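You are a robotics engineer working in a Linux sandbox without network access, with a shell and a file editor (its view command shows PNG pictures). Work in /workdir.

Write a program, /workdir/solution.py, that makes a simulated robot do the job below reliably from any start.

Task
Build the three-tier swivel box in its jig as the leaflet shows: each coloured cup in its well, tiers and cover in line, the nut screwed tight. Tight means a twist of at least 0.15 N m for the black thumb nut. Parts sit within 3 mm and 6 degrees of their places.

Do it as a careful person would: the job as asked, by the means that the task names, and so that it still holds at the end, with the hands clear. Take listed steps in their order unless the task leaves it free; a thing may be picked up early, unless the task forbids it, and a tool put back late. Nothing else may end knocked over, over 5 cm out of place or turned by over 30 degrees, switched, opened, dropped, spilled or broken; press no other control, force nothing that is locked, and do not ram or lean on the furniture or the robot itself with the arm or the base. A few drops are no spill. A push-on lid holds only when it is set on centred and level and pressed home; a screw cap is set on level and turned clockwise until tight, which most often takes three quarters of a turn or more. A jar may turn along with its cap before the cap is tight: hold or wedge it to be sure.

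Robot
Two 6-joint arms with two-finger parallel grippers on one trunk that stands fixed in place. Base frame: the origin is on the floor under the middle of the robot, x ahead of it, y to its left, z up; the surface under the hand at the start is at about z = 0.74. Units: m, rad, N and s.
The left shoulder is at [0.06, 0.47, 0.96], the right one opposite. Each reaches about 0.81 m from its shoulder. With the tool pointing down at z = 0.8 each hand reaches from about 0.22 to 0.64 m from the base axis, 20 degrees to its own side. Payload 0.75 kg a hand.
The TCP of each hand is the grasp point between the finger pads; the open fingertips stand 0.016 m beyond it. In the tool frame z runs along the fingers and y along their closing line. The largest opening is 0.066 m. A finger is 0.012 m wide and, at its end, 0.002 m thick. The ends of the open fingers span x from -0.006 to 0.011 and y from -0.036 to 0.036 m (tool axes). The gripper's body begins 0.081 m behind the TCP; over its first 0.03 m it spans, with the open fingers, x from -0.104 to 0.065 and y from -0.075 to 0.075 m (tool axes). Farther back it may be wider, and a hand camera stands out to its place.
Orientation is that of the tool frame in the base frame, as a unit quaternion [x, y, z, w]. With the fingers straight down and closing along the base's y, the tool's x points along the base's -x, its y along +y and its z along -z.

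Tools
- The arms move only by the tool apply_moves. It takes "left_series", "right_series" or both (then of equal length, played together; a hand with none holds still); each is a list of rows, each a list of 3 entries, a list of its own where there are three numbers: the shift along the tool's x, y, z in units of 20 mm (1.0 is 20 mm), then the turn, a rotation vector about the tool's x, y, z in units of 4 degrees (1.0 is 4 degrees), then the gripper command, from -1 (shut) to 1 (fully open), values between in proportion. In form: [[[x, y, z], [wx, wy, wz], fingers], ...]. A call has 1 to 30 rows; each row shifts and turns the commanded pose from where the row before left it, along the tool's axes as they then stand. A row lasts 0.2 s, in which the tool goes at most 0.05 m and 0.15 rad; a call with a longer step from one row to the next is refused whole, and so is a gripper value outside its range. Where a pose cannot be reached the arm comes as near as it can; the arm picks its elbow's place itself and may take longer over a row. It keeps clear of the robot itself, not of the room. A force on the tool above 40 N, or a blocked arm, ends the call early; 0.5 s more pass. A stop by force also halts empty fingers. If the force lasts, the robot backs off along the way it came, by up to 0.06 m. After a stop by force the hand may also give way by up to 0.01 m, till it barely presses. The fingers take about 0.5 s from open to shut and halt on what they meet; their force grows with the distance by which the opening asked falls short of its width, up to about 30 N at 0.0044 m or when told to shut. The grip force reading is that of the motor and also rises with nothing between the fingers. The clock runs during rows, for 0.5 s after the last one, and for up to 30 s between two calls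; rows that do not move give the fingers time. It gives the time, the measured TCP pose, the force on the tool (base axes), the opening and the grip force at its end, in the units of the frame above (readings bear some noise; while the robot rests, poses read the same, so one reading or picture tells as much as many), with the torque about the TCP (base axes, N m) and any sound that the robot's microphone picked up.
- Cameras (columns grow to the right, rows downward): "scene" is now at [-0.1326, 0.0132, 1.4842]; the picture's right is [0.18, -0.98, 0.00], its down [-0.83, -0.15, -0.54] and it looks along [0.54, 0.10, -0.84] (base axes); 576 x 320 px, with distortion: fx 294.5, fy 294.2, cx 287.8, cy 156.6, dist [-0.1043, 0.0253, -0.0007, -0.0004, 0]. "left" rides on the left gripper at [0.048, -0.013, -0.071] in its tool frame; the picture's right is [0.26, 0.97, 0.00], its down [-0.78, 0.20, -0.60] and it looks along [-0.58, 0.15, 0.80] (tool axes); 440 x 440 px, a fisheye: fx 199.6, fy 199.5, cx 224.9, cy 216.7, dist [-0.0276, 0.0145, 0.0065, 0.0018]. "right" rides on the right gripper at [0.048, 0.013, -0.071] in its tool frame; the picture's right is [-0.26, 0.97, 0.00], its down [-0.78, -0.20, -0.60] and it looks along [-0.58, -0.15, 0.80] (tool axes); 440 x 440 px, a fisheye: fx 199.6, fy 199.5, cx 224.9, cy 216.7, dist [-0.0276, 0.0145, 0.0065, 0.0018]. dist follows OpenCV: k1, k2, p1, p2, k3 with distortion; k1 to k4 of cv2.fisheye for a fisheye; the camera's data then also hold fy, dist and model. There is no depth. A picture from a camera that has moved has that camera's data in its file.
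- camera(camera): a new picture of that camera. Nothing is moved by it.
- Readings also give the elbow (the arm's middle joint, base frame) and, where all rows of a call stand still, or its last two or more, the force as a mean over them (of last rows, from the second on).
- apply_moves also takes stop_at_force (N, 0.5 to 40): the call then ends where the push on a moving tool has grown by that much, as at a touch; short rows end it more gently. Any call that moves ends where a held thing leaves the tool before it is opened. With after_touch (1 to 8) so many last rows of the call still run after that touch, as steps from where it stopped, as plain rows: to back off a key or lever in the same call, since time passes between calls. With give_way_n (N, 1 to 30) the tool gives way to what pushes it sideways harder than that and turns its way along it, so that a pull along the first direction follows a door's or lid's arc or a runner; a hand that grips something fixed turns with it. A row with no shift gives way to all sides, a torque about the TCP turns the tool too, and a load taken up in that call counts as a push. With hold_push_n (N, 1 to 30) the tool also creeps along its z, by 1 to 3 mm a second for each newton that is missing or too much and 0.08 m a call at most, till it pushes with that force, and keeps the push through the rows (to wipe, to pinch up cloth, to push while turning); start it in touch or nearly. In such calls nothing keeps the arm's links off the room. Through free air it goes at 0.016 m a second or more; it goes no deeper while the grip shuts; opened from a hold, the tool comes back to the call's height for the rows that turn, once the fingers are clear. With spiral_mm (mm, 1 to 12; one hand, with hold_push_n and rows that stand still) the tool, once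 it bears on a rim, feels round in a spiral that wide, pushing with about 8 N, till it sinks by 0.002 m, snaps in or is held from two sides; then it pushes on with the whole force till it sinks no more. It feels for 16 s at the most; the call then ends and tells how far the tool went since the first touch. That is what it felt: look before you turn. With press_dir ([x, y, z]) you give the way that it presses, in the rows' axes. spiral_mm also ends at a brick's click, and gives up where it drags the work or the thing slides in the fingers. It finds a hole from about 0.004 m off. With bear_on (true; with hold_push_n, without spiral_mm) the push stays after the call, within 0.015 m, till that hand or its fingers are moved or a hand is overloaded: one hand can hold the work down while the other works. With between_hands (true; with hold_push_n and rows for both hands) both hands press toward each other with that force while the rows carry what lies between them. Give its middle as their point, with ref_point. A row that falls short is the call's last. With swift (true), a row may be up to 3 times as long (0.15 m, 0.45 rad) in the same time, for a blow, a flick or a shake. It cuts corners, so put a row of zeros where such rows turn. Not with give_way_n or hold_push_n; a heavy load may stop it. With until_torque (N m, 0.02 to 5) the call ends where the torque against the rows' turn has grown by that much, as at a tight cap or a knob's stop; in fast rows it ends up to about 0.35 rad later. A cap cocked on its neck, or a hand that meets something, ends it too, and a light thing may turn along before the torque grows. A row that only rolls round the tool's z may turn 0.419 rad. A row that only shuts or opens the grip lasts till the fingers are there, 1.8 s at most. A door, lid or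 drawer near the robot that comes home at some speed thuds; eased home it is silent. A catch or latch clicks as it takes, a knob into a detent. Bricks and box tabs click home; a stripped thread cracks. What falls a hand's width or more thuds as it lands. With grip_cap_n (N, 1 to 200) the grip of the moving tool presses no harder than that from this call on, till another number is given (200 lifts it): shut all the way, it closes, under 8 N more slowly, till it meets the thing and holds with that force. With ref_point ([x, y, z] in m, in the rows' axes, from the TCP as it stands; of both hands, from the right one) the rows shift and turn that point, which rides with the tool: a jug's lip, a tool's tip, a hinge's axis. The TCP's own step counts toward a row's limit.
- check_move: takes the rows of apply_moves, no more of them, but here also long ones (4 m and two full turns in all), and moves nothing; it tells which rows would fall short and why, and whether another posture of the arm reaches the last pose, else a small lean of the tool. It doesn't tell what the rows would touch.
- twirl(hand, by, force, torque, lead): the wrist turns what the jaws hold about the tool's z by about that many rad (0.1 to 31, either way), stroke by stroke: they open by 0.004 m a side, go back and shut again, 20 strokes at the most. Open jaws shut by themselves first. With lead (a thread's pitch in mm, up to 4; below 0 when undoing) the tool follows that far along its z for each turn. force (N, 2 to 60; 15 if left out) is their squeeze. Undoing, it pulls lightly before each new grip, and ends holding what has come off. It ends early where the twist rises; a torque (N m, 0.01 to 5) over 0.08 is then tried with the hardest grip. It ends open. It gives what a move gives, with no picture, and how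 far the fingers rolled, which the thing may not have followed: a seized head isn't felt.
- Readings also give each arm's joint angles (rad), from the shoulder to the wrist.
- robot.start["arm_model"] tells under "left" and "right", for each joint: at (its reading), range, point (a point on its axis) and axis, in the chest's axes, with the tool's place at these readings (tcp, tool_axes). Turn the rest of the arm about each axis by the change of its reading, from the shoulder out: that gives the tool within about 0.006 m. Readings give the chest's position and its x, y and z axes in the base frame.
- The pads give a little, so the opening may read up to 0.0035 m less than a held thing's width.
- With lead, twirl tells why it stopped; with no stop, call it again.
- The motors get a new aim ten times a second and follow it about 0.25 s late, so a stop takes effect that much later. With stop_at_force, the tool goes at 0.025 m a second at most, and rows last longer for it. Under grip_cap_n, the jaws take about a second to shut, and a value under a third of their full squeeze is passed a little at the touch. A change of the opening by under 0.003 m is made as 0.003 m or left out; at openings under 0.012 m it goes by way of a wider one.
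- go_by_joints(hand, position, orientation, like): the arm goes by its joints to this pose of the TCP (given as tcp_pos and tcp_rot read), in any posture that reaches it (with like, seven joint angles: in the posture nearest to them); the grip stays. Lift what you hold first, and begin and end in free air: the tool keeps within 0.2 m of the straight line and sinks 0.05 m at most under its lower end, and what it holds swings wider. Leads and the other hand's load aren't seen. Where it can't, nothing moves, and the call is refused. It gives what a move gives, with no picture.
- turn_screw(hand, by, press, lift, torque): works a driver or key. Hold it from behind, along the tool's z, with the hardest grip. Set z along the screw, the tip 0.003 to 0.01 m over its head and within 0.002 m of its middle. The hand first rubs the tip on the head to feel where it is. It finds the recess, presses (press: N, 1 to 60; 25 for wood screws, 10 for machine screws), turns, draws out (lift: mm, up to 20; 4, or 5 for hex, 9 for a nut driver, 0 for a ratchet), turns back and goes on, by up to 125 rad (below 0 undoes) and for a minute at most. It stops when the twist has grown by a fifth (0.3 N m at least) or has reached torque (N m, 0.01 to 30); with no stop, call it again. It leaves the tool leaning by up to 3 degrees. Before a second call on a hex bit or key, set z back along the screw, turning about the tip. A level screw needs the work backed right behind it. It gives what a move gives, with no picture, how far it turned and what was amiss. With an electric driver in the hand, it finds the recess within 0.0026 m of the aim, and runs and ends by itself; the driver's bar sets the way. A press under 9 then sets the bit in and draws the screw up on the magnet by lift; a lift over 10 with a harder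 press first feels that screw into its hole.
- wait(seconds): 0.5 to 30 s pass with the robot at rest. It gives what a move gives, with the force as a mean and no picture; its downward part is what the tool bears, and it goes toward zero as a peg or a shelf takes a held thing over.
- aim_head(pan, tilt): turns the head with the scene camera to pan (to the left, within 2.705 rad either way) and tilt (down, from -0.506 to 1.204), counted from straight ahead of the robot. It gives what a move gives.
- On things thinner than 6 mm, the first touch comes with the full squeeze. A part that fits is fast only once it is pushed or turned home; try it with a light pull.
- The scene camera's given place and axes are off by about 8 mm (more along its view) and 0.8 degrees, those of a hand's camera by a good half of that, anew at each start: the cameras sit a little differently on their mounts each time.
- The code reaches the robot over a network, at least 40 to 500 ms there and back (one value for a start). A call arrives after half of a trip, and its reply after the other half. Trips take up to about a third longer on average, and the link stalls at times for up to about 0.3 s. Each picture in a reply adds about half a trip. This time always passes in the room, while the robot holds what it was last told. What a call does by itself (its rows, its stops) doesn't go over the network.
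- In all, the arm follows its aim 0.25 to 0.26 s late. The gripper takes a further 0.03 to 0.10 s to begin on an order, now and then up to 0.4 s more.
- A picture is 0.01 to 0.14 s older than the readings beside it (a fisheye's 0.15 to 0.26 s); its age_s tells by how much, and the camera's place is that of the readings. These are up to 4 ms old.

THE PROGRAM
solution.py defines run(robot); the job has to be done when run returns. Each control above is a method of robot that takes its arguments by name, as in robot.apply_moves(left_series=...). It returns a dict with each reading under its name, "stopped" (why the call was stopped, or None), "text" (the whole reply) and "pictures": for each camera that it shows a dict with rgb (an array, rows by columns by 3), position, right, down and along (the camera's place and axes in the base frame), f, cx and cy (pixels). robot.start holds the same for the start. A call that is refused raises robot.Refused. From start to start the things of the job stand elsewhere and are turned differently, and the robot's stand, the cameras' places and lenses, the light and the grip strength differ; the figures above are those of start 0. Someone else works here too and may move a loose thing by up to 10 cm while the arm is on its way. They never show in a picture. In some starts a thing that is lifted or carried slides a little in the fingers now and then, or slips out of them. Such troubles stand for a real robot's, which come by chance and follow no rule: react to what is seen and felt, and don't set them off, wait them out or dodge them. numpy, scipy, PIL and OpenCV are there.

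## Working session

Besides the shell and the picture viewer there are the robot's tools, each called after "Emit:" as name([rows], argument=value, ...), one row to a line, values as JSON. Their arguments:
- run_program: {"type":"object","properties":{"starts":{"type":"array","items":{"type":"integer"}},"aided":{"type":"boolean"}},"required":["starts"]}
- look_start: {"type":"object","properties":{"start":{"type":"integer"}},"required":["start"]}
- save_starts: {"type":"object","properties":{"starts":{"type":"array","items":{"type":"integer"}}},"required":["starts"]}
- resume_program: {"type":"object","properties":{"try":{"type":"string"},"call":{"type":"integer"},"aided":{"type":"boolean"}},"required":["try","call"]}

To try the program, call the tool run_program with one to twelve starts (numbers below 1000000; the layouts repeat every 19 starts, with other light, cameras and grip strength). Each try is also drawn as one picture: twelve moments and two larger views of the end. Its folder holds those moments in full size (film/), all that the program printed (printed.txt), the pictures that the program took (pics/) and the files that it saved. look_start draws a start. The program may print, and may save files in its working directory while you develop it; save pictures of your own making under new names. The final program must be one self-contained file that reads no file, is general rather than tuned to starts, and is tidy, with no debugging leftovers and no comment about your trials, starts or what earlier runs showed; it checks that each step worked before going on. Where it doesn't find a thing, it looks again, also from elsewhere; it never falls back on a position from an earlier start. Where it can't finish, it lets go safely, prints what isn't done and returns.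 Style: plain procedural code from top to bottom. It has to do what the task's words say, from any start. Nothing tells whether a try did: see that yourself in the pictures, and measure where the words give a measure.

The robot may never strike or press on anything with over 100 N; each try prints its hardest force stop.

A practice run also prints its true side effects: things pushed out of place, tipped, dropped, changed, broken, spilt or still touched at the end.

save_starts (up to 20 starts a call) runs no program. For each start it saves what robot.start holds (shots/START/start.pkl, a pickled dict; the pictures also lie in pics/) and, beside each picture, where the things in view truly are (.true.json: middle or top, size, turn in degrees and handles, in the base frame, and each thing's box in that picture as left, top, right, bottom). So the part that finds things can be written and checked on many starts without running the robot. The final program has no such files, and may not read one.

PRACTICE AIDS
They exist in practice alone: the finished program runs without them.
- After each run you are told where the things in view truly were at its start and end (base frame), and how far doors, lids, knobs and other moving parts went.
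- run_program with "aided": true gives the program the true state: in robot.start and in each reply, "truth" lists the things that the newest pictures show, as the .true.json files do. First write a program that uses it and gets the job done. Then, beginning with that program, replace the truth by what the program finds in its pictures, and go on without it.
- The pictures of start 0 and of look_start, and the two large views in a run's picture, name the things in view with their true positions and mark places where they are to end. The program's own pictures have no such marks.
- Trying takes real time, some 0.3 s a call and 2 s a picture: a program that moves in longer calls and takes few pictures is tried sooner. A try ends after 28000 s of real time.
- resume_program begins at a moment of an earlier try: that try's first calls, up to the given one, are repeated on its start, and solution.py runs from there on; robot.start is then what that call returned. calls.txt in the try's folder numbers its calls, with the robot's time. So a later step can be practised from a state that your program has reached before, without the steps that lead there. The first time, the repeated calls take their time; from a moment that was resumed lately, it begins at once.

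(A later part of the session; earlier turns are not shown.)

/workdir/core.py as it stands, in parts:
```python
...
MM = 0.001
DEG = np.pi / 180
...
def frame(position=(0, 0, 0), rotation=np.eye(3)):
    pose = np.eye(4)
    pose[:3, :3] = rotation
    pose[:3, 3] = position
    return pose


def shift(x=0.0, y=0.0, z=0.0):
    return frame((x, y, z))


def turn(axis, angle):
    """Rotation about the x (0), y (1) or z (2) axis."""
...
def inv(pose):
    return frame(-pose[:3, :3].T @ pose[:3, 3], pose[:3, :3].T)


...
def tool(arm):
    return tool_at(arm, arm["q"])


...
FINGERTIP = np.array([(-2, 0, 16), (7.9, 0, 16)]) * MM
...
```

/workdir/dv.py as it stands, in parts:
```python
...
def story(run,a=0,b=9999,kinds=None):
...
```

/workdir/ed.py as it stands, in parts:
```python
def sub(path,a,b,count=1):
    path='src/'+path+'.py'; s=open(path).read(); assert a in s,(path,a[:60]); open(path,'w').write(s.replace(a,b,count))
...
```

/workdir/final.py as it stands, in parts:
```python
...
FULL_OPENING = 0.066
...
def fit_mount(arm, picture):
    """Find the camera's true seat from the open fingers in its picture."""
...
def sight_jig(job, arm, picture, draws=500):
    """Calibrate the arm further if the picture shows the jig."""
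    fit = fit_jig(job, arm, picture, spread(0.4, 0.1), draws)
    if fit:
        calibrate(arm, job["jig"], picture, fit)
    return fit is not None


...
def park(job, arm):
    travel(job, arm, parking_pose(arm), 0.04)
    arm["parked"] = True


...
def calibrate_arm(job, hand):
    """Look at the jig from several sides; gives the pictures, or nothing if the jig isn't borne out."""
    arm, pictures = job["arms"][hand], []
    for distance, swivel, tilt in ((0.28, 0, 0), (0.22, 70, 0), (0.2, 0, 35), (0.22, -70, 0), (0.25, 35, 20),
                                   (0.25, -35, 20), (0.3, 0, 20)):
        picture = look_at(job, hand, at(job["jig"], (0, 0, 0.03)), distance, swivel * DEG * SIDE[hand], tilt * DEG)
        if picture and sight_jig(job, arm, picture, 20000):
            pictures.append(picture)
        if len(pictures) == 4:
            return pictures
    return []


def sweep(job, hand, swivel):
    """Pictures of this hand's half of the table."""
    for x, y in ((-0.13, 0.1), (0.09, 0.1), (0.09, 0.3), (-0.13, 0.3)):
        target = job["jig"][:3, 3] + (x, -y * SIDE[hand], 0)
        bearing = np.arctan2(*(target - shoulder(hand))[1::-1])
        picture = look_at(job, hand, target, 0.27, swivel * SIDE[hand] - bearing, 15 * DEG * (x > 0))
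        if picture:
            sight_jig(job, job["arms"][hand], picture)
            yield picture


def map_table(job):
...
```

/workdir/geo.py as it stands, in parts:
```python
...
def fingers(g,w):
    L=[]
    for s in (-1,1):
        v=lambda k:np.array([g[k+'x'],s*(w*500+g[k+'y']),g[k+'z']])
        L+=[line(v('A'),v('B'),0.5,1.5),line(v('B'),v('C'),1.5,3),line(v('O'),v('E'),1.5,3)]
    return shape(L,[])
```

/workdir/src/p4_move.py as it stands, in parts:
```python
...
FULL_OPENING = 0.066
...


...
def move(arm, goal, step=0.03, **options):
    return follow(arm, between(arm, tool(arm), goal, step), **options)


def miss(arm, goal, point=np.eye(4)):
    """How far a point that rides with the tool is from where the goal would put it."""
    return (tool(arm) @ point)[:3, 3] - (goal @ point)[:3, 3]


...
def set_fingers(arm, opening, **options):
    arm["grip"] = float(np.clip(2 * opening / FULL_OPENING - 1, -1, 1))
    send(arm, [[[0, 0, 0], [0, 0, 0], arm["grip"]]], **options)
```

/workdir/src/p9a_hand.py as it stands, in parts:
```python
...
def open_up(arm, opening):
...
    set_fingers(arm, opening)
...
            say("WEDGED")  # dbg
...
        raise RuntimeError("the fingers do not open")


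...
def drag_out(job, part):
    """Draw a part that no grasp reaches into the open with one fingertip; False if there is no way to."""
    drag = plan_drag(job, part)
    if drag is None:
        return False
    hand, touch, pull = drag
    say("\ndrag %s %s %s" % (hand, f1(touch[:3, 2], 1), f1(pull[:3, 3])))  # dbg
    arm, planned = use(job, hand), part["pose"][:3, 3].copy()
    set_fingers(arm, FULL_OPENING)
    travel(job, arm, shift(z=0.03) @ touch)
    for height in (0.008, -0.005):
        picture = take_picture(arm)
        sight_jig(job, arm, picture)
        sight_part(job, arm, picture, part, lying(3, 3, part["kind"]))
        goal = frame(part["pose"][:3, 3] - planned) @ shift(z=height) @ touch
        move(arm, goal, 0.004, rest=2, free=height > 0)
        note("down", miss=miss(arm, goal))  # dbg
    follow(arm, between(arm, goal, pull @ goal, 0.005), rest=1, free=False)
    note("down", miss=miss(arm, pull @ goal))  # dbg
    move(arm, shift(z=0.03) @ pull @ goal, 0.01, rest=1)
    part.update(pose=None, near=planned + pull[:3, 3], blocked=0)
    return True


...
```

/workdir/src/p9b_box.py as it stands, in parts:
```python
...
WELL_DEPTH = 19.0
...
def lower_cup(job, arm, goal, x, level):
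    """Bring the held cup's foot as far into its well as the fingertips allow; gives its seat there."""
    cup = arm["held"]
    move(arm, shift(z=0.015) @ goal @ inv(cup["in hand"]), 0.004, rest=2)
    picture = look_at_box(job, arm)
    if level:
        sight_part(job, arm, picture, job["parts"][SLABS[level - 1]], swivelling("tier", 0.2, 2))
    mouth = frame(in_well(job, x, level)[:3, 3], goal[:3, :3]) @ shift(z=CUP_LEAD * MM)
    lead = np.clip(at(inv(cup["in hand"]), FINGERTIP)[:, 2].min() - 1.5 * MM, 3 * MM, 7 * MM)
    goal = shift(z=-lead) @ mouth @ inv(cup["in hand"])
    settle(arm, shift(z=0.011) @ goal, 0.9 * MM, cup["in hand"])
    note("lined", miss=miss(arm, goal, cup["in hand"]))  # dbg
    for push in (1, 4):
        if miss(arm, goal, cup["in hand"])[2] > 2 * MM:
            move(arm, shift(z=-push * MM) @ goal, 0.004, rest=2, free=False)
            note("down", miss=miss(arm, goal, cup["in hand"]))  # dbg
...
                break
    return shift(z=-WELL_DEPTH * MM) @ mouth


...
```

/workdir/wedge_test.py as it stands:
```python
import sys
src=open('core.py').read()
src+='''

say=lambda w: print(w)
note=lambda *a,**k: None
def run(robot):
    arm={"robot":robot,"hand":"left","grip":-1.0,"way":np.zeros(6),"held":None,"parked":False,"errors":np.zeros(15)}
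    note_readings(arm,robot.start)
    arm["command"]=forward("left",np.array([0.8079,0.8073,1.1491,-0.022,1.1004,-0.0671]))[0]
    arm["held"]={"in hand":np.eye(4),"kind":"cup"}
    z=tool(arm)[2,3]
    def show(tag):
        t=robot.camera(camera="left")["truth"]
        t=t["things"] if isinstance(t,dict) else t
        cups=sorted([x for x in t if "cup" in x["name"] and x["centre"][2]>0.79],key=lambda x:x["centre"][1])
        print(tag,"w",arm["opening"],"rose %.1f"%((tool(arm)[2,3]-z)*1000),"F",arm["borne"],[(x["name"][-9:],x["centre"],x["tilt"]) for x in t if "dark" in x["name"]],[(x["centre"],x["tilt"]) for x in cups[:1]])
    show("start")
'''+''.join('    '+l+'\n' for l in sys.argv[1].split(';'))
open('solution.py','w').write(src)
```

```bash
cd /workdir; python - <<'EOF'
from ed import *
sub('p9b_box','''            note("down", miss=miss(arm, goal, cup["in hand"]))  # dbg
    return shift(z=-WELL_DEPTH''','''            note("down", miss=miss(arm, goal, cup["in hand"]))  # dbg
            if arm["borne"] > TOUCH_FORCE:
                break
    return shift(z=-WELL_DEPTH''')
sub('p4_move','''BEARING_FORCE = 15
''','''TOUCH_FORCE, BEARING_FORCE = 9, 15
''')
sub('p9a_hand','''    """Open the fingers. Tips that wedge in a well would take its tier along, so they are eased and drawn out."""
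    for _ in range(4):
        set_fingers(arm, opening)
        if arm["opening"] > opening - 4 * MM:
            return
        say("WEDGED")  # dbg
        set_fingers(arm, 0)
        move(arm, shift(z=0.003) @ tool(arm), rest=1, free=False)
    raise RuntimeError("the fingers do not open")
''','''    """Open the fingers. Tips that wedge in a well would take its tier along, so they are rocked free."""
    set_fingers(arm, opening)
    tip = frame(FINGERTIP.mean(0))
    pivot = tool(arm) @ tip
    for angle in (-6, 6, -9, 9):
        if arm["opening"] < opening - 4 * MM:
            say("WEDGED")  # dbg
            move(arm, pivot @ turn(1, angle * DEG) @ inv(tip), rest=2, free=False)
    if arm["opening"] < opening - 4 * MM:
        raise RuntimeError("the fingers do not open")
''')
EOF
./mk.sh; sed -n '/^def open_up/,/^def squeezed/p' src/p9a_hand.py; python wedge_test.py 'open_up(arm,0.0412);show("opened");move(arm,shift(z=0.04)@tool(arm),0.012,rest=2);show("risen")'
```

```text
def open_up(arm, opening):
    """Open the fingers. Tips that wedge in a well would take its tier along, so they are rocked free."""
    set_fingers(arm, opening)
    tip = frame(FINGERTIP.mean(0))
    pivot = tool(arm) @ tip
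    for angle in (-6, 6, -9, 9):
        if arm["opening"] < opening - 4 * MM:
            say("WEDGED")  # dbg
            move(arm, pivot @ turn(1, angle * DEG) @ inv(tip), rest=2, free=False)
    if arm["opening"] < opening - 4 * MM:
        raise RuntimeError("the fingers do not open")


def lose(arm, part):
    """The part is gone from its place or from the fingers: rise clear and mark it as missing."""
    say("LOST")  # dbg
    part.update(pose=None, near=tool(arm)[:3, 3], placed=False)
    arm["held"] = None
    open_up(arm, open_for(part["kind"]))
    move(arm, shift(z=0.04) @ tool(arm), 0.015)
    return False


def squeezed(kind, pose):
```

Emit:
resume_program(try="045_start2011", call=292, aided=true)

```text
start 2011: the program ran to its end; ended at 472 s after 8 calls; force stops 0; side effects: sb dark is still touched; sb blue does not stay where it was left; picture: runs/050_start2011/film.png
truly, at the start (base frame, m): pale tier middle [0.482, 0.345, 0.751], turned -120.0 degrees; dark tier middle [0.527, 0.151, 0.751], turned -88.0 degrees; swivel cover middle [0.463, -0.117, 0.746], turned -69.0 degrees; little lacquered cup middle [0.354, 0.247, 0.748], turned 155.0 degrees; little lacquered cup middle [0.447, 0.24, 0.748], turned 127.0 degrees; little lacquered cup middle [0.284, 0.202, 0.748], turned 110.0 degrees; little lacquered cup middle [0.329, 0.063, 0.748], turned -83.0 degrees; little lacquered cup middle [0.253, 0.085, 0.748], turned 105.0 degrees; little lacquered cup middle [0.261, 0.368, 0.748], turned 154.0 degrees; brass collar middle [0.349, -0.185, 0.744], turned 122.0 degrees; black thumb nut middle [0.368, -0.044, 0.752], turned -110.0 degrees; bottom tier middle [0.45, 0.08, 0.793], turned -90.0 degrees
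truly, at the end (base frame, m): pale tier middle [0.449, 0.079, 0.778], turned -88.0 degrees; dark tier middle [0.445, 0.075, 0.844], turned -80.0 degrees; swivel cover middle [0.463, -0.117, 0.746], turned -69.0 degrees; little lacquered cup middle [0.447, 0.116, 0.779], turned 172.0 degrees; little lacquered cup middle [0.449, 0.069, 0.779], turned -94.0 degrees; little lacquered cup middle [0.439, 0.112, 0.835], turned 132.0 degrees; little lacquered cup middle [0.447, 0.067, 0.847], turned -128.0 degrees; brass collar middle [0.349, -0.185, 0.744], turned 122.0 degrees; black thumb nut middle [0.368, -0.044, 0.752], turned -110.0 degrees; bottom tier middle [0.45, 0.08, 0.793], turned -90.0 degrees; leaflet middle [0.696, 0.091, 0.873], turned -91.0 degrees; stepped roof middle [0.35, -0.54, 0.769], turned -90.0 degrees; grooved post middle [0.5, -0.412, 0.797], turned -90.0 degrees; grooved post middle [0.5, -0.477, 0.797], turned 0.0 degrees; grooved post middle [0.5, -0.542, 0.797], turned -90.0 degrees; grooved post middle [0.5, -0.607, 0.797], turned -180.0 degrees
start w 0.0313 rose 0.0 F 13.9 [('dark tier', [0.448, 0.079, 0.801], 0)] [([0.449, 0.069, 0.82], 2)]
WEDGED
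WEDGED
WEDGED
opened w 0.0411 rose 3.6 F -1.1 [('dark tier', [0.448, 0.08, 0.805], 3)] [([0.45, 0.071, 0.807], 3)]
risen w 0.0413 rose 47.8 F -9.4 [('dark tier', [0.445, 0.076, 0.844], 21)] [([0.447, 0.068, 0.847], 21)]
```

```bash
cd /workdir; python wedge_test.py 'open_up(arm,0.0412);show("opened");set_fingers(arm,0.015);show("drawn in");move(arm,shift(z=0.04)@tool(arm),0.012,rest=2);show("risen")'
```

```text
(no output)
```

Emit:
resume_program(try="045_start2011", call=292, aided=true)

```text
start 2011: the program ran to its end; ended at 474 s after 10 calls; force stops 0; side effects: sb dark is still touched; sb purple is still touched; sb green does not stay where it was left; sb yellow does not stay where it was left; sb blue does not stay where it was left; sb base does not stay where it was left; picture: runs/051_start2011/film.png
truly, at the start (base frame, m): pale tier middle [0.482, 0.345, 0.751], turned -120.0 degrees; dark tier middle [0.527, 0.151, 0.751], turned -88.0 degrees; swivel cover middle [0.463, -0.117, 0.746], turned -69.0 degrees; little lacquered cup middle [0.354, 0.247, 0.748], turned 155.0 degrees; little lacquered cup middle [0.447, 0.24, 0.748], turned 127.0 degrees; little lacquered cup middle [0.284, 0.202, 0.748], turned 110.0 degrees; little lacquered cup middle [0.329, 0.063, 0.748], turned -83.0 degrees; little lacquered cup middle [0.253, 0.085, 0.748], turned 105.0 degrees; little lacquered cup middle [0.261, 0.368, 0.748], turned 154.0 degrees; brass collar middle [0.349, -0.185, 0.744], turned 122.0 degrees; black thumb nut middle [0.368, -0.044, 0.752], turned -110.0 degrees; bottom tier middle [0.45, 0.08, 0.793], turned -90.0 degrees
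truly, at the end (base frame, m): pale tier middle [0.45, 0.081, 0.783], turned -87.0 degrees; dark tier middle [0.448, 0.083, 0.841], turned -78.0 degrees; swivel cover middle [0.463, -0.117, 0.746], turned -69.0 degrees; little lacquered cup middle [0.449, 0.117, 0.782], turned 173.0 degrees; little lacquered cup middle [0.451, 0.072, 0.784], turned -93.0 degrees; little lacquered cup middle [0.441, 0.12, 0.836], turned 136.0 degrees; little lacquered cup middle [0.451, 0.076, 0.844], turned -117.0 degrees; brass collar middle [0.349, -0.185, 0.744], turned 122.0 degrees; black thumb nut middle [0.368, -0.044, 0.752], turned -110.0 degrees; bottom tier middle [0.453, 0.082, 0.797], turned -89.0 degrees; leaflet middle [0.696, 0.091, 0.873], turned -91.0 degrees; stepped roof middle [0.35, -0.54, 0.769], turned -90.0 degrees; grooved post middle [0.5, -0.412, 0.797], turned -90.0 degrees; grooved post middle [0.5, -0.477, 0.797], turned 0.0 degrees; grooved post middle [0.5, -0.542, 0.797], turned -90.0 degrees; grooved post middle [0.5, -0.607, 0.797], turned -180.0 degrees
start w 0.0313 rose 0.0 F 13.9 [('dark tier', [0.448, 0.079, 0.801], 0)] [([0.449, 0.069, 0.82], 2)]
WEDGED
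WEDGED
WEDGED
opened w 0.0412 rose 3.7 F -1.2 [('dark tier', [0.448, 0.08, 0.805], 4)] [([0.449, 0.07, 0.807], 4)]
drawn in w 0.0157 rose 6.0 F -3.7 [('dark tier', [0.452, 0.081, 0.807], 5)] [([0.453, 0.072, 0.809], 5)]
risen w 0.0153 rose 42.1 F -13.4 [('dark tier', [0.448, 0.083, 0.841], 17)] [([0.451, 0.076, 0.844], 17)]
```

```bash
cd /workdir; python - <<'EOF'
from ed import *
s=open('src/p9a_hand.py').read()
a=s.index('def open_up'); b=s.index('def lose')
s=s[:a]+'''def open_up(arm, opening):
    """Open the fingers and see that they did: tips wedged in a well would take its tier along."""
    for _ in range(3):
        set_fingers(arm, opening)
        if arm["opening"] > opening - 4 * MM:
            return
        say("WEDGED")  # dbg
    raise RuntimeError("the fingers are wedged")


'''+s[b:]
open('src/p9a_hand.py','w').write(s)
sub('p9d_task','''            set_fingers(arm, FULL_OPENING)
            park(job, arm)''','''            open_up(arm, FULL_OPENING)
            park(job, arm)''')
sub('p8_look','''        if picture and sight_jig(job, arm, picture, 20000):
            pictures.append(picture)
''','''        if picture:
            fit_mount(arm, picture)
            if sight_jig(job, arm, picture, 20000):
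                pictures.append(picture)
''')
EOF
./mk.sh; ./final.sh; diff final_v041.py final.py
```

```text
unused set()
let_go shadow  unused  undefined {'trouble'}
run shadow  unused  undefined {'trouble'}
long [] lines 1972
no doc ['frame', 'shift', 'inv', 'wrap', 'yaw_of', 'lean_of', 'upright', 'apart', 'shoulder', 'tool', 'line', 'ring', 'rim', 'uprights', 'corners', 'lathe', 'jig_shape', 'slab_shape', 'in_view', 'given_pose', 'new_arm', 'go_by_joints', 'move', 'set_fingers', 'place_picture', 'cells', 'footprint', 'disc', 'unlike_table', 'colour_at', 'hand_cloud', 'part_cloud', 'lift_needed', 'open_for', 'cheapest', 'least', 'parking_pose', 'park', 'holds', 'hole_of', 'run']
466a467
> TOUCH_FORCE, BEARING_FORCE = 9, 15
482,483c483,484
<     """Keep the joint angles (sharpened by the finer reading of the tool's place), the opening, and the
<     twist about the upright that the last joint's torque stands for."""
---
>     """Keep the joint angles (sharpened by the finer reading of the tool's place), the opening, the upward
>     force, and the twist about the upright that the last joint's torque stands for."""
490a492
>     arm["borne"] = reply[hand + "_wrist_force"][2]
501c503
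<            "errors": np.zeros(15), "sightings": []}
---
>            "errors": np.zeros(15), "sightings": [], "finger fits": []}
588c590,593
<     """Bring the point that near sideways. The shoulder and elbow have much play, so they are never turned back."""
---
>     """Bring the point that near sideways. The shoulder and elbow have much play, so they are never turned back.
> 
>     A hand that comes to bear on something eases off and stays there.
>     """
593,594c598,600
<         if np.hypot(*wanted[:2]) < within and wanted[2] > -2.5 * within and np.linalg.norm(wanted[3:]) < 1.2 * DEG:
<             return True
---
>         near = np.hypot(*wanted[:2]) < within and wanted[2] > -2.5 * within and np.linalg.norm(wanted[3:]) < 1.2 * DEG
>         if near or arm["borne"] > BEARING_FORCE:
>             break
601a608,609
>     if arm["borne"] > BEARING_FORCE:
>         move(arm, shift(z=0.002) @ tool(arm), rest=1)
614c622
<     """Find the camera's true seat from the open fingers in its picture."""
---
>     """Find the camera's true seat from the open fingers in its picture; the clearest picture so far counts."""
618,621c626,631
<     good = fit is not None and fit["score"] > 0.55
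<     arm["mount"] = inv(fit["pose"]) if good else arm["given mount"]
<     if good:
<         doubt = np.linalg.inv(np.linalg.inv(doubt) + fit["info"]) + spread(0.4, 0.1)
---
>     if fit and fit["score"] > 0.55:
>         arm["finger fits"].append(fit)
>     best = max(arm["finger fits"], key=evidence, default=None)
>     arm["mount"] = inv(best["pose"]) if best else arm["given mount"]
>     if best:
>         doubt = np.linalg.inv(np.linalg.inv(doubt) + best["info"]) + spread(0.4, 0.1)
1233,1234c1243,1246
<         if picture and sight_jig(job, arm, picture, 20000):
<             pictures.append(picture)
---
>         if picture:
>             fit_mount(arm, picture)
>             if sight_jig(job, arm, picture, 20000):
>                 pictures.append(picture)
1327a1340,1348
> def open_up(arm, opening):
>     """Open the fingers and see that they did: tips wedged in a well would take its tier along."""
>     for _ in range(3):
>         set_fingers(arm, opening)
>         if arm["opening"] > opening - 4 * MM:
>             return
>     raise RuntimeError("the fingers are wedged")
> 
> 
1332c1353
<     set_fingers(arm, open_for(part["kind"]))
---
>     open_up(arm, open_for(part["kind"]))
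1396c1417
<     set_fingers(arm, opening)
---
>     open_up(arm, opening)
1542a1564,1565
>             if arm["borne"] > TOUCH_FORCE:
>                 break
1922c1945
<             set_fingers(arm, FULL_OPENING)
---
>             open_up(arm, FULL_OPENING)
```

Emit:
run_program(starts=[2011,252,1021,1044,1045,1046,1047,1048], aided=true)

```text
start 2011: the program ran to its end; ended at 952 s after 565 calls; force stops 0; side effects: none; picture: runs/052_start2011/film.png
truly, at the start (base frame, m): pale tier middle [0.482, 0.345, 0.751], turned -120.0 degrees; dark tier middle [0.527, 0.151, 0.751], turned -88.0 degrees; swivel cover middle [0.463, -0.117, 0.746], turned -69.0 degrees; little lacquered cup middle [0.354, 0.247, 0.748], turned 155.0 degrees; little lacquered cup middle [0.447, 0.24, 0.748], turned 127.0 degrees; little lacquered cup middle [0.284, 0.202, 0.748], turned 110.0 degrees; little lacquered cup middle [0.329, 0.063, 0.748], turned -83.0 degrees; little lacquered cup middle [0.253, 0.085, 0.748], turned 105.0 degrees; little lacquered cup middle [0.261, 0.368, 0.748], turned 154.0 degrees; brass collar middle [0.349, -0.185, 0.744], turned 122.0 degrees; black thumb nut middle [0.368, -0.044, 0.752], turned -110.0 degrees; bottom tier middle [0.45, 0.08, 0.793], turned -90.0 degrees
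truly, at the end (base frame, m): pale tier middle [0.45, 0.081, 0.778], turned -91.0 degrees; dark tier middle [0.45, 0.081, 0.801], turned -91.0 degrees; swivel cover middle [0.45, 0.081, 0.819], turned -91.0 degrees; brass collar middle [0.449, 0.031, 0.829], turned 147.0 degrees; black thumb nut middle [0.449, 0.03, 0.845], turned -155.0 degrees; stepped roof middle [0.35, -0.54, 0.769], turned -90.0 degrees; grooved post middle [0.5, -0.412, 0.797], turned -90.0 degrees; grooved post middle [0.5, -0.477, 0.797], turned 0.0 degrees; grooved post middle [0.5, -0.542, 0.797], turned -90.0 degrees; post holder middle [0.5, -0.51, 0.75], turned -90.0 degrees; grooved post middle [0.5, -0.607, 0.797], turned -180.0 degrees
The box is built and the nut is tight.
calls 565 t 952.3 cpu 58 MB 295

start 252: the program ran to its end; ended at 1060 s after 603 calls; force stops 0; side effects: none; picture: runs/052_start252/film.png
truly, at the start (base frame, m): pale tier middle [0.578, 0.077, 0.751], turned -135.0 degrees; dark tier middle [0.681, -0.395, 0.751], turned -139.0 degrees; swivel cover middle [0.59, -0.273, 0.746], turned -9.0 degrees; little lacquered cup middle [0.622, 0.206, 0.748], turned 92.0 degrees; little lacquered cup middle [0.461, 0.089, 0.748], turned -151.0 degrees; little lacquered cup middle [0.471, -0.196, 0.748], turned 170.0 degrees; little lacquered cup middle [0.338, 0.174, 0.748], turned 15.0 degrees; little lacquered cup middle [0.35, -0.001, 0.748], turned 22.0 degrees; little lacquered cup middle [0.463, -0.121, 0.748], turned -53.0 degrees; brass collar middle [0.342, -0.178, 0.744], turned -167.0 degrees; black thumb nut middle [0.447, -0.306, 0.752], turned -179.0 degrees; bottom tier middle [0.55, -0.12, 0.793], turned -90.0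 degrees
truly, at the end (base frame, m): pale tier middle [0.55, -0.12, 0.778], turned -90.0 degrees; dark tier middle [0.55, -0.12, 0.801], turned -90.0 degrees; swivel cover middle [0.55, -0.12, 0.819], turned -90.0 degrees; little lacquered cup middle [0.551, -0.082, 0.756], turned 31.0 degrees; little lacquered cup middle [0.55, -0.129, 0.756], turned 118.0 degrees; little lacquered cup middle [0.549, -0.083, 0.802], turned -4.0 degrees; little lacquered cup middle [0.549, -0.128, 0.802], turned -33.0 degrees; brass collar middle [0.549, -0.17, 0.829], turned 83.0 degrees; black thumb nut middle [0.549, -0.169, 0.845], turned 66.0 degrees
truly, parts that move: door lever turns from 0 (shut) to 40 (open) degrees: -0 at the start, -0 to -0 on the way, -0 at the end
The box is built and the nut is tight.
calls 603 t 1059.9 cpu 61 MB 297

start 1021: the program ran to its end; ended at 1036 s after 532 calls; force stops 0; side effects: none; picture: runs/052_start1021/film.png
truly, at the start (base frame, m): pale tier middle [0.323, -0.109, 0.751], turned -176.0 degrees; dark tier middle [0.565, -0.403, 0.751], turned -81.0 degrees; swivel cover middle [0.361, -0.383, 0.746], turned -31.0 degrees; little lacquered cup middle [0.43, -0.255, 0.748], turned 143.0 degrees; little lacquered cup middle [0.262, 0.024, 0.748], turned 4.0 degrees; little lacquered cup middle [0.411, 0.203, 0.748], turned 88.0 degrees; little lacquered cup middle [0.271, 0.134, 0.748], turned -31.0 degrees; little lacquered cup middle [0.375, 0.034, 0.748], turned 62.0 degrees; little lacquered cup middle [0.508, 0.118, 0.748], turned -5.0 degrees; black thumb nut middle [0.309, -0.271, 0.752], turned -15.0 degrees; bottom tier middle [0.45, -0.12, 0.793], turned -90.0 degrees; leaflet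 middle [0.698, -0.102, 0.873], turned -91.0 degrees; grooved post middle [0.5, -0.612, 0.797], turned -90.0 degrees; grooved post middle [0.5, -0.678, 0.797], turned 0.0 degrees
truly, at the end (base frame, m): pale tier middle [0.45, -0.12, 0.778], turned -91.0 degrees; dark tier middle [0.45, -0.12, 0.801], turned -90.0 degrees; swivel cover middle [0.45, -0.12, 0.819], turned -90.0 degrees; brass collar middle [0.45, -0.17, 0.829], turned 103.0 degrees; black thumb nut middle [0.45, -0.17, 0.845], turned -59.0 degrees; grooved post middle [0.5, -0.612, 0.797], turned -90.0 degrees; grooved post middle [0.5, -0.678, 0.797], turned 0.0 degrees; stepped roof middle [0.35, -0.74, 0.769], turned -90.0 degrees
truly, parts that move: door lever turns from 0 (shut) to 40 (open) degrees: -0 at the start, -0 to -0 on the way, -0 at the end
The box is built and the nut is tight.
calls 532 t 1035.8 cpu 55 MB 297

start 1044: the program ran to its end; ended at 975 s after 551 calls; force stops 0; side effects: none; picture: runs/052_start1044/film.png
truly, at the start (base frame, m): pale tier middle [0.483, -0.011, 0.751], turned -90.0 degrees; dark tier middle [0.546, -0.325, 0.751], turned -92.0 degrees; swivel cover middle [0.318, -0.294, 0.746], turned 171.0 degrees; little lacquered cup middle [0.317, -0.088, 0.748], turned 171.0 degrees; little lacquered cup middle [0.254, 0.029, 0.748], turned -100.0 degrees; little lacquered cup middle [0.425, 0.319, 0.748], turned -124.0 degrees; little lacquered cup middle [0.307, 0.21, 0.748], turned 29.0 degrees; little lacquered cup middle [0.233, -0.046, 0.748], turned -126.0 degrees; little lacquered cup middle [0.4, 0.154, 0.748], turned -16.0 degrees; brass collar middle [0.392, -0.187, 0.744], turned 153.0 degrees; black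 thumb nut middle [0.33, 0.145, 0.752], turned -58.0 degrees; bottom tier middle [0.4, -0.02, 0.793], turned -90.0 degrees; leaflet middle [0.63, 0.006, 0.873], turned -88.0 degrees; grooved post middle [0.45, -0.512, 0.797], turned -90.0 degrees
truly, at the end (base frame, m): pale tier middle [0.4, -0.021, 0.778], turned -91.0 degrees; dark tier middle [0.4, -0.021, 0.801], turned -91.0 degrees; swivel cover middle [0.4, -0.021, 0.819], turned -91.0 degrees; brass collar middle [0.4, -0.07, 0.829], turned 134.0 degrees; black thumb nut middle [0.399, -0.07, 0.845], turned -65.0 degrees; grooved post middle [0.45, -0.512, 0.797], turned -90.0 degrees; grooved post middle [0.45, -0.578, 0.797], turned 0.0 degrees; stepped roof middle [0.3, -0.64, 0.769], turned -90.0 degrees; grooved post middle [0.45, -0.642, 0.797], turned -90.0 degrees; post holder middle [0.45, -0.61, 0.75], turned -90.0 degrees; grooved post middle [0.45, -0.707, 0.797], turned 180.0 degrees
The box is built and the nut is tight.
calls 551 t 975.1 cpu 60 MB 297

start 1045: the program ran to its end; ended at 1034 s after 592 calls; force stops 0; side effects: none; picture: runs/052_start1045/film.png
truly, at the start (base frame, m): pale tier middle [0.544, 0.073, 0.751], turned 164.0 degrees; dark tier middle [0.498, -0.336, 0.751], turned -18.0 degrees; swivel cover middle [0.369, -0.339, 0.746], turned -113.0 degrees; little lacquered cup middle [0.593, -0.182, 0.748], turned -72.0 degrees; little lacquered cup middle [0.42, 0.304, 0.748], turned -126.0 degrees; little lacquered cup middle [0.414, -0.169, 0.748], turned -60.0 degrees; little lacquered cup middle [0.492, -0.238, 0.748], turned -30.0 degrees; little lacquered cup middle [0.373, 0.193, 0.748], turned 122.0 degrees; little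 lacquered cup middle [0.356, -0.072, 0.748], turned 14.0 degrees; brass collar middle [0.408, -0.094, 0.744], turned -38.0 degrees; black thumb nut middle [0.312, -0.178, 0.752], turned 66.0 degrees; bottom tier middle [0.5, -0.07, 0.793], turned -90.0 degrees; leaflet middle [0.741, -0.07, 0.873], turned -90.0 degrees
truly, at the end (base frame, m): pale tier middle [0.5, -0.07, 0.778], turned -91.0 degrees; dark tier middle [0.5, -0.07, 0.801], turned -91.0 degrees; swivel cover middle [0.5, -0.07, 0.819], turned -91.0 degrees; brass collar middle [0.499, -0.12, 0.829], turned -19.0 degrees; black thumb nut middle [0.5, -0.119, 0.845], turned 2.0 degrees; grooved post middle [0.55, -0.562, 0.797], turned -90.0 degrees; stepped roof middle [0.4, -0.69, 0.769], turned -90.0 degrees; grooved post middle [0.55, -0.627, 0.797], turned 0.0 degrees
truly, parts that move: door lever turns from 0 (shut) to 40 (open) degrees: -0 at the start, -0 to -0 on the way, -0 at the end
!! 109 stopped in row 5 (right hand): the held thing left the tool; the comma []
The box is built and the nut is tight.
calls 592 t 1034.3 cpu 61 MB 297

start 1046: the program ran to its end; ended at 889 s after 568 calls; force stops 0; side effects: none; picture: runs/052_start1046/film.png
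truly, at the start (base frame, m): pale tier middle [0.555, 0.292, 0.751], turned -112.0 degrees; dark tier middle [0.505, -0.261, 0.751], turned -76.0 degrees; swivel cover middle [0.344, -0.334, 0.746], turned -8.0 degrees; little lacquered cup middle [0.356, -0.002, 0.748], turned -107.0 degrees; little lacquered cup middle [0.308, 0.287, 0.748], turned -23.0 degrees; little lacquered cup middle [0.254, -0.108, 0.748], turned -98.0 degrees; little lacquered cup middle [0.259, -0.046, 0.748], turned 6.0 degrees; little lacquered cup middle [0.539, 0.114, 0.748], turned -115.0 degrees; little lacquered cup middle [0.354, 0.086, 0.748], turned -98.0 degrees; brass collar middle [0.468, -0.146, 0.744], turned -6.0 degrees; black thumb nut middle [0.342, -0.149, 0.752], turned 163.0 degrees; bottom tier middle [0.45, -0.02, 0.793], turned -90.0 degrees
truly, at the end (base frame, m): pale tier middle [0.45, -0.019, 0.778], turned -90.0 degrees; dark tier middle [0.45, -0.019, 0.801], turned -90.0 degrees; swivel cover middle [0.45, -0.02, 0.819], turned -90.0 degrees; little lacquered cup middle [0.45, 0.016, 0.802], turned -113.0 degrees; little lacquered cup middle [0.451, -0.027, 0.802], turned -91.0 degrees; brass collar middle [0.45, -0.069, 0.829], turned -27.0 degrees; black thumb nut middle [0.45, -0.069, 0.845], turned 121.0 degrees; grooved post middle [0.5, -0.512, 0.797], turned -90.0 degrees; stepped roof middle [0.35, -0.64, 0.769], turned -90.0 degrees; grooved post middle [0.5, -0.577, 0.797], turned 0.0 degrees; grooved post middle [0.5, -0.642, 0.797], turned -90.0 degrees; post holder middle [0.5, -0.61, 0.75], turned -90.0 degrees
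The box is built and the nut is tight.
calls 568 t 888.8 cpu 61 MB 297

start 1047: the program ran to its end; ended at 1008 s after 596 calls; force stops 0; side effects: none; picture: runs/052_start1047/film.png
truly, at the start (base frame, m): pale tier middle [0.567, 0.3, 0.751], turned 76.0 degrees; dark tier middle [0.582, -0.133, 0.751], turned -82.0 degrees; swivel cover middle [0.441, -0.267, 0.746], turned -92.0 degrees; little lacquered cup middle [0.405, 0.392, 0.748], turned 171.0 degrees; little lacquered cup middle [0.454, 0.334, 0.748], turned 153.0 degrees; little lacquered cup middle [0.329, 0.113, 0.748], turned -80.0 degrees; little lacquered cup middle [0.403, -0.07, 0.748], turned -57.0 degrees; little lacquered cup middle [0.422, 0.07, 0.748], turned -92.0 degrees; little lacquered cup middle [0.565, 0.168, 0.748], turned -112.0 degrees; brass collar middle [0.375, -0.003, 0.744], turned -82.0 degrees; black thumb nut middle [0.311, -0.317, 0.752], turned -160.0 degrees; bottom tier middle [0.5, 0.03, 0.793], turned -90.0 degrees
truly, at the end (base frame, m): pale tier middle [0.5, 0.03, 0.778], turned -90.0 degrees; dark tier middle [0.499, 0.03, 0.801], turned -89.0 degrees; swivel cover middle [0.499, 0.03, 0.819], turned -89.0 degrees; brass collar middle [0.499, -0.02, 0.829], turned -73.0 degrees; black thumb nut middle [0.5, -0.019, 0.845], turned -151.0 degrees; stepped roof middle [0.4, -0.59, 0.769], turned -90.0 degrees; grooved post middle [0.55, -0.462, 0.797], turned -90.0 degrees; grooved post middle [0.55, -0.527, 0.797], turned 0.0 degrees; grooved post middle [0.55, -0.592, 0.797], turned -90.0 degrees; post holder middle [0.55, -0.56, 0.75], turned -90.0 degrees
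truly, parts that move: door lever turns from 0 (shut) to 40 (open) degrees: -0 at the start, -0 to -0 on the way, -0 at the end
Traceback (most recent call last):
  File "solution.py", line 2001, in run
    fasten(job)
    ~~~~~~^^^^^
  File "solution.py", line 1967, in fasten
    raise RuntimeError("the nut is not felt and seen to be tight")
RuntimeError: the nut is not felt and seen to be tight

Stopped: the nut is not felt and seen to be tight. Not done: tightening the nut.
calls 596 t 1007.7 cpu 58 MB 297

start 1048: the program ran to its end; ended at 934 s after 567 calls; force stops 0; side effects: none; picture: runs/052_start1048/film.png
truly, at the start (base frame, m): pale tier middle [0.426, 0.249, 0.751], turned -21.0 degrees; dark tier middle [0.537, -0.331, 0.751], turned 8.0 degrees; swivel cover middle [0.392, -0.318, 0.746], turned 44.0 degrees; little lacquered cup middle [0.396, 0.092, 0.748], turned -22.0 degrees; little lacquered cup middle [0.262, 0.144, 0.748], turned 31.0 degrees; little lacquered cup middle [0.541, 0.036, 0.748], turned 23.0 degrees; little lacquered cup middle [0.275, -0.083, 0.748], turned -30.0 degrees; little lacquered cup middle [0.287, 0.207, 0.748], turned 85.0 degrees; little lacquered cup middle [0.502, 0.16, 0.748], turned -6.0 degrees; brass collar middle [0.543, -0.067, 0.744], turned 136.0 degrees; black thumb nut middle [0.362, -0.172, 0.752], turned 104.0 degrees; bottom tier middle [0.45, -0.07, 0.793], turned -90.0 degrees; leaflet middle [0.688, -0.065, 0.873], turned -91.0 degrees
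truly, at the end (base frame, m): pale tier middle [0.45, -0.07, 0.778], turned -91.0 degrees; dark tier middle [0.45, -0.07, 0.801], turned -90.0 degrees; swivel cover middle [0.45, -0.07, 0.819], turned -90.0 degrees; brass collar middle [0.45, -0.119, 0.829], turned 125.0 degrees; black thumb nut middle [0.45, -0.12, 0.845], turned 56.0 degrees; grooved post middle [0.5, -0.562, 0.797], turned -90.0 degrees; grooved post middle [0.5, -0.628, 0.797], turned 0.0 degrees; stepped roof middle [0.35, -0.69, 0.769], turned -90.0 degrees; grooved post middle [0.5, -0.692, 0.797], turned -90.0 degrees; post holder middle [0.5, -0.66, 0.75], turned -90.0 degrees
truly, parts that move: door lever turns from 0 (shut) to 40 (open) degrees: -0 at the start, -0 to -0 on the way, -0 at the end
The box is built and the nut is tight.
calls 567 t 934.3 cpu 57 MB 297
```

```bash
cd /workdir; python - <<'EOF'
from dv import *
story('052_start1047',300,700)
EOF
cat src/p9c_nut.py; cat t28.py; python t28.py 052
```

```text
 L@302[0.0,0.5,2.8] dip6.8/[0.6,0.1,-7.2] D[0.9,0.8,0.3] seat0.81[0.7,0.1,1.2],163.4
308 nut r  t24 c2.0: p0.87/2.5,-0.5 p0.87/0.6,0.2 p0.87/0.2,0.1 G[0.3,1.1,2.3] L@324[-0.3,-0.1,6.2] dip2.9/[-1.0,3.5,-2.9] seat0.86[-0.4,1.5,-0.1],133.8 
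screw r t30 100 | 0.0 G[0.1,-0.2,-2.9] -0.03 -0.01 | 0.3 G[0.3,-0.4,0.0] -0.05 0.05 | 0.6 G[0.1,0.5,-0.3] 0.01 0.03 | 0.8 G[-0.4,0.0,-1.4] 0.07 -0.02 | 1.1 G[-0.3,-0.2,-0.6] -0.02 -0.01 | 1.4 G[-0.3,1.1,0.7] -0.04 -0.02 | 1.7 G[-0.7,-0.1,-1.3] -0.01 -0.03 | 1.9 G[-0.3,-0.4,-0.8] -0.05 -0.10 | 2.2 G[-0.2,-0.5,0.3] -0.04 0.01 | 2.5 G[0.1,0.5,-0.2] -0.05 -0.04 | 2.8 G[1.5,0.9,1.1] 0.02 0.05 | 3.1 G[-0.5,-0.5,-2.2] 0.06 0.11 | 3.3 G[-0.2,-0.1,-1.2] -0.03 -0.12 | 3.6 G[0.1,0.1,0.1] 0.09 0.04 | 3.9 G[0.2,-0.5,0.5] 0.06 0.07 | 4.2 G[-1.5,-0.5,-3.8] 0.06 -0.10 | 4.4 G[0.4,0.1,0.6] 0.11 0.03 | 4.7 G[-0.7,0.1,-0.1] -0.10 0.06 | 5.0 G[-0.2,0.6,-0.5] -0.14 -0.04 | 5.3 G[0.1,-1.4,-1.7] -0.00 -0.05 -0.08 seat0.84[0.4,1.9,-0.0],90.7 D[-1.7,-2.5,0.1] D[-1.9,-3.2,1.6] D[-1.8,-0.5,-0.8] line0.70[0.4,-0.4,0.5],-0.1 line0.87[0.4,1.1,-0.4],-0.4 line0.79[0.3,-0.1,-0.1],-0.2 
screw r t30 105 | 5.5 G[1.6,0.2,-4.2] 0.07 0.04 -0.05 0.02 -0.00 0.05 0.05 | 5.8 G[2.1,0.4,0.2] 0.15 0.05 0.03 0.11 0.13 0.24 0.23 | 6.1 G[-0.1,-0.2,-0.4] 0.19 0.26 0.21 0.27 | 6.3 G[0.5,-0.0,-0.9] 0.32 | 6.3 G[0.3,0.1,-0.1] 0.36 | 6.4 G[0.3,-0.6,-1.5] 0.31 | 6.4 G[-0.3,1.4,0.7] 0.38 | 6.4 G[-0.9,0.7,-0.6] 0.42 | 6.5 G[2.8,0.8,0.5] G[0.0,-1.3,-8.8] G[0.6,-0.1,-0.8] 0.38 seat0.85[-2.3,0.7,2.7],90.7
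# ---------------------------------------------------------------- screwing the nut

PITCH = 1.0
TIGHT, FIRM, WRIST_FRICTION = 0.15, 0.21, 0.05
FREE_TURNS = (POST_TOP - NUT_LEAD - LEVELS[4]) / PITCH


def nut_pose(job, heading):
    """Where the turns made so far have brought the nut, with its x towards a heading."""
    height = max(POST_TOP - NUT_LEAD - PITCH * job["turns"], LEVELS[4])
    return frame(on_post(job, "nut", height)[:3, 3]) @ turn(2, heading)


def best_stroke(job):
    """The hand, the grasp and the headings, clockwise, that turn the nut in few strokes with a well bent elbow."""
    maps, points, options = height_maps(job, job["parts"]["nut"]), hand_cloud(open_for("nut")), []
    for hand, arm in job["arms"].items():
        headings = np.arctan2(*(nut_pose(job, 0)[:3, 3] - shoulder(hand))[1::-1]) + np.arange(120, -121, -5) * DEG
        for tilt in range(0, 50, 6):
            grasp = grasp_pose("nut", tilt)
            poses = [nut_pose(job, heading) @ grasp for heading in headings]
            costs = np.array([pose_cost(arm, maps, pose, points, 0.03) for pose in poses])
            elbows = np.array([joints_for(arm, pose)[2] for pose in poses])
            for bend, penalty in ((0.78, 0), (0.68, 1), (0.55, 3)):
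                good = (costs < 4.5) & (elbows > bend)
                for span in np.split(np.arange(len(good)), np.flatnonzero(np.diff(good)) + 1):
                    if len(span) > 5 and good[span[0]]:
                        options.append((60 / len(span) + (tilt / 30) ** 2 + 0.3 * costs[span].mean() + penalty,
                                        (hand, grasp, headings[span[0]], headings[span[-1]])))
    if not options:
        raise RuntimeError("the nut is out of reach for turning")
    return cheapest(options)[1]


def stroke(job, arm, grasp, start, end, until):
    """Turn the gripped nut from one heading towards another. Gives the heading reached.

    The pads roll off a nut that stands still, so strokes are short near the end and stop at a high twist.
    """
    heading, peak = start, 0
    while heading > end and job["turns"] < until and holds(arm, "nut"):
        step = min(heading - end, (60 if job["turns"] < FREE_TURNS - 1.2 else 15) * DEG)
        poses, count = [], int(np.ceil(step / 0.12))
        for _ in range(count):
            heading -= step / count + 1e-9
            job["turns"] += step / count / (2 * np.pi)
            poses.append(nut_pose(job, heading) @ grasp)
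        if follow(arm, poses, rest=2, free=False):
            break
        peak = max(peak, arm["twist"] - WRIST_FRICTION)
        say("%.2f" % arm["twist"])  # dbg
        if peak > FIRM or (job["turns"] > FREE_TURNS + 0.15 and start - heading > 40 * DEG):
            break
    job["twists"].append(peak)
    return heading


def is_tight(job):
    """The fingers ride over the knurls of a tight nut, so not every stroke feels its twist; each sets it firmer."""
    peaks = np.flatnonzero(np.array(job["twists"]) > TIGHT)
    return len(peaks) >= 8 or (len(peaks) >= 2 and len(job["twists"]) - peaks[0] > 11)


def grip_nut(job, arm, grasp, heading):
    """Shut the fingers on the nut, but only once they truly stand round it."""
    goal = nut_pose(job, heading) @ grasp
    for _ in range(3):
        look_at_box(job, arm)
        settle(arm, goal, 0.8 * MM, inv(grasp), 3)
        off = miss(arm, goal, inv(grasp))
        note("grasp", miss=off)  # dbg
        if np.hypot(*off[:2]) < 2.5 * MM and abs(off[2]) < 5 * MM:
            set_fingers(arm, 0)
            return holds(arm, "nut")
        move(arm, shift(z=0.012) @ goal, 0.005, rest=1)
        move(arm, goal, 0.004, rest=2)
    return False


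def screw(job, until):
    """Turn the nut clockwise, stroke by stroke, until it has made so many turns in all or is tight.

    Gives the height at which it is then seen.
    """
    hand, grasp, start, end = best_stroke(job)
    say("\nscrew %s t%.0f %.0f" % (hand[0], np.arccos(-grasp[2, 2]) / DEG, (start - end) / DEG))  # dbg
    arm, nut, misses = use(job, hand), job["parts"]["nut"], 0
    set_fingers(arm, open_for("nut"))
    travel(job, arm, shift(z=0.02) @ nut_pose(job, start) @ grasp)
    look_at_box(job, arm)
    move(arm, nut_pose(job, start) @ grasp, 0.005, rest=2)
    while not is_tight(job) and job["turns"] < until and misses < 4:
        say("| %.1f" % job["turns"])  # dbg
        gripped = grip_nut(job, arm, grasp, start)
        misses += not gripped
        heading = stroke(job, arm, grasp, start, end, until) if gripped else start
        set_fingers(arm, open_for("nut"))
        if gripped and not is_tight(job) and job["turns"] < until:
            follow(arm, [nut_pose(job, back) @ grasp for back in np.arange(start, heading, -0.12)[::-1]], rest=2)
    move(arm, shift(z=0.04) @ tool(arm), 0.012, rest=2)
    nut["pose"] = nut_pose(job, 0)
    height = height_on_post(job, arm, nut, [(nut["pose"][2, 3] - TABLE) / MM, POST_TOP - NUT_LEAD])
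    if height is None:
        raise RuntimeError("the nut is no longer seen on the post")
    return height


def run_down(job):
    """Screw the nut to within a turn of the collar, and see that it has come down that far."""
    for _ in range(3):
        height = screw(job, FREE_TURNS - 1)
        if height < LEVELS[4] + PITCH + 3:
            return
        job["turns"] = (POST_TOP - NUT_LEAD - height) / PITCH
    raise RuntimeError("the nut does not run down its thread")


from dv import *
rows=[]
for r in sorted(sum((glob.glob('runs/%s*'%a) for a in sys.argv[1:]),[])):
    r=r[5:]
    if not os.path.exists('runs/'+r+'/log.pkl'): continue
    L=log(r)
    s=[e['n'] for e in L if e['kind']=='snap' and e['tag']=='fasten']
    if not s: continue
    c=cams(L); y=lambda n:[x for x in truth_at(r,n,'nut')]
    first=[y(n) for n in c if n>=s[0] and y(n)][0][0]; last=[y(n) for n in c if y(n)][-1][0]
    hand=[e['what'].split()[1] for e in L if e['kind']=='say' and 'screw' in e['what']][-1]; h={'l':'left','r':'right'}[hand]
    g=max(e['reply'].get(h+'_grip_force',0) for e in L if e['kind']=='call' and e['n']>s[0])
    tw=[float(e['what']) for e in L if e['kind']=='say' and e['what'][0] in '0-' and e['n']>s[0]]
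    rows.append((g,r.split("start")[1],(first[2]-last[2])%360,first[1][2],last[1][2],np.mean(tw[:18]),sorted(tw)[-3:],[e['what'].strip() for e in L if e['kind']=='say' and 'screw' in e['what']][-1]))
for x in sorted(rows): print('g%.0f %s past %.0f z %.4f %.4f base %.2f top %s %s'%x)
g25 252 past 108 z 0.8510 0.8450 base 0.03 top [0.25, 0.26, 0.29] screw r t6 175
g27 1021 past 46 z 0.8510 0.8450 base 0.06 top [0.31, 0.36, 0.38] screw r t0 240
g30 2011 past 55 z 0.8510 0.8450 base 0.00 top [0.31, 0.33, 0.35] screw l t18 130
g30 1048 past 46 z 0.8510 0.8450 base 0.06 top [0.31, 0.34, 0.41] screw r t0 240
g34 1046 past 42 z 0.8510 0.8450 base 0.05 top [0.32, 0.32, 0.35] screw r t0 240
g34 1047 past 60 z 0.8510 0.8450 base -0.01 top [0.38, 0.38, 0.42] screw r t30 105
g34 1044 past 46 z 0.8510 0.8450 base 0.08 top [0.32, 0.33, 0.33] screw r t0 240
g34 1045 past 47 z 0.8510 0.8450 base 0.04 top [0.31, 0.33, 0.37] screw r t6 185
```

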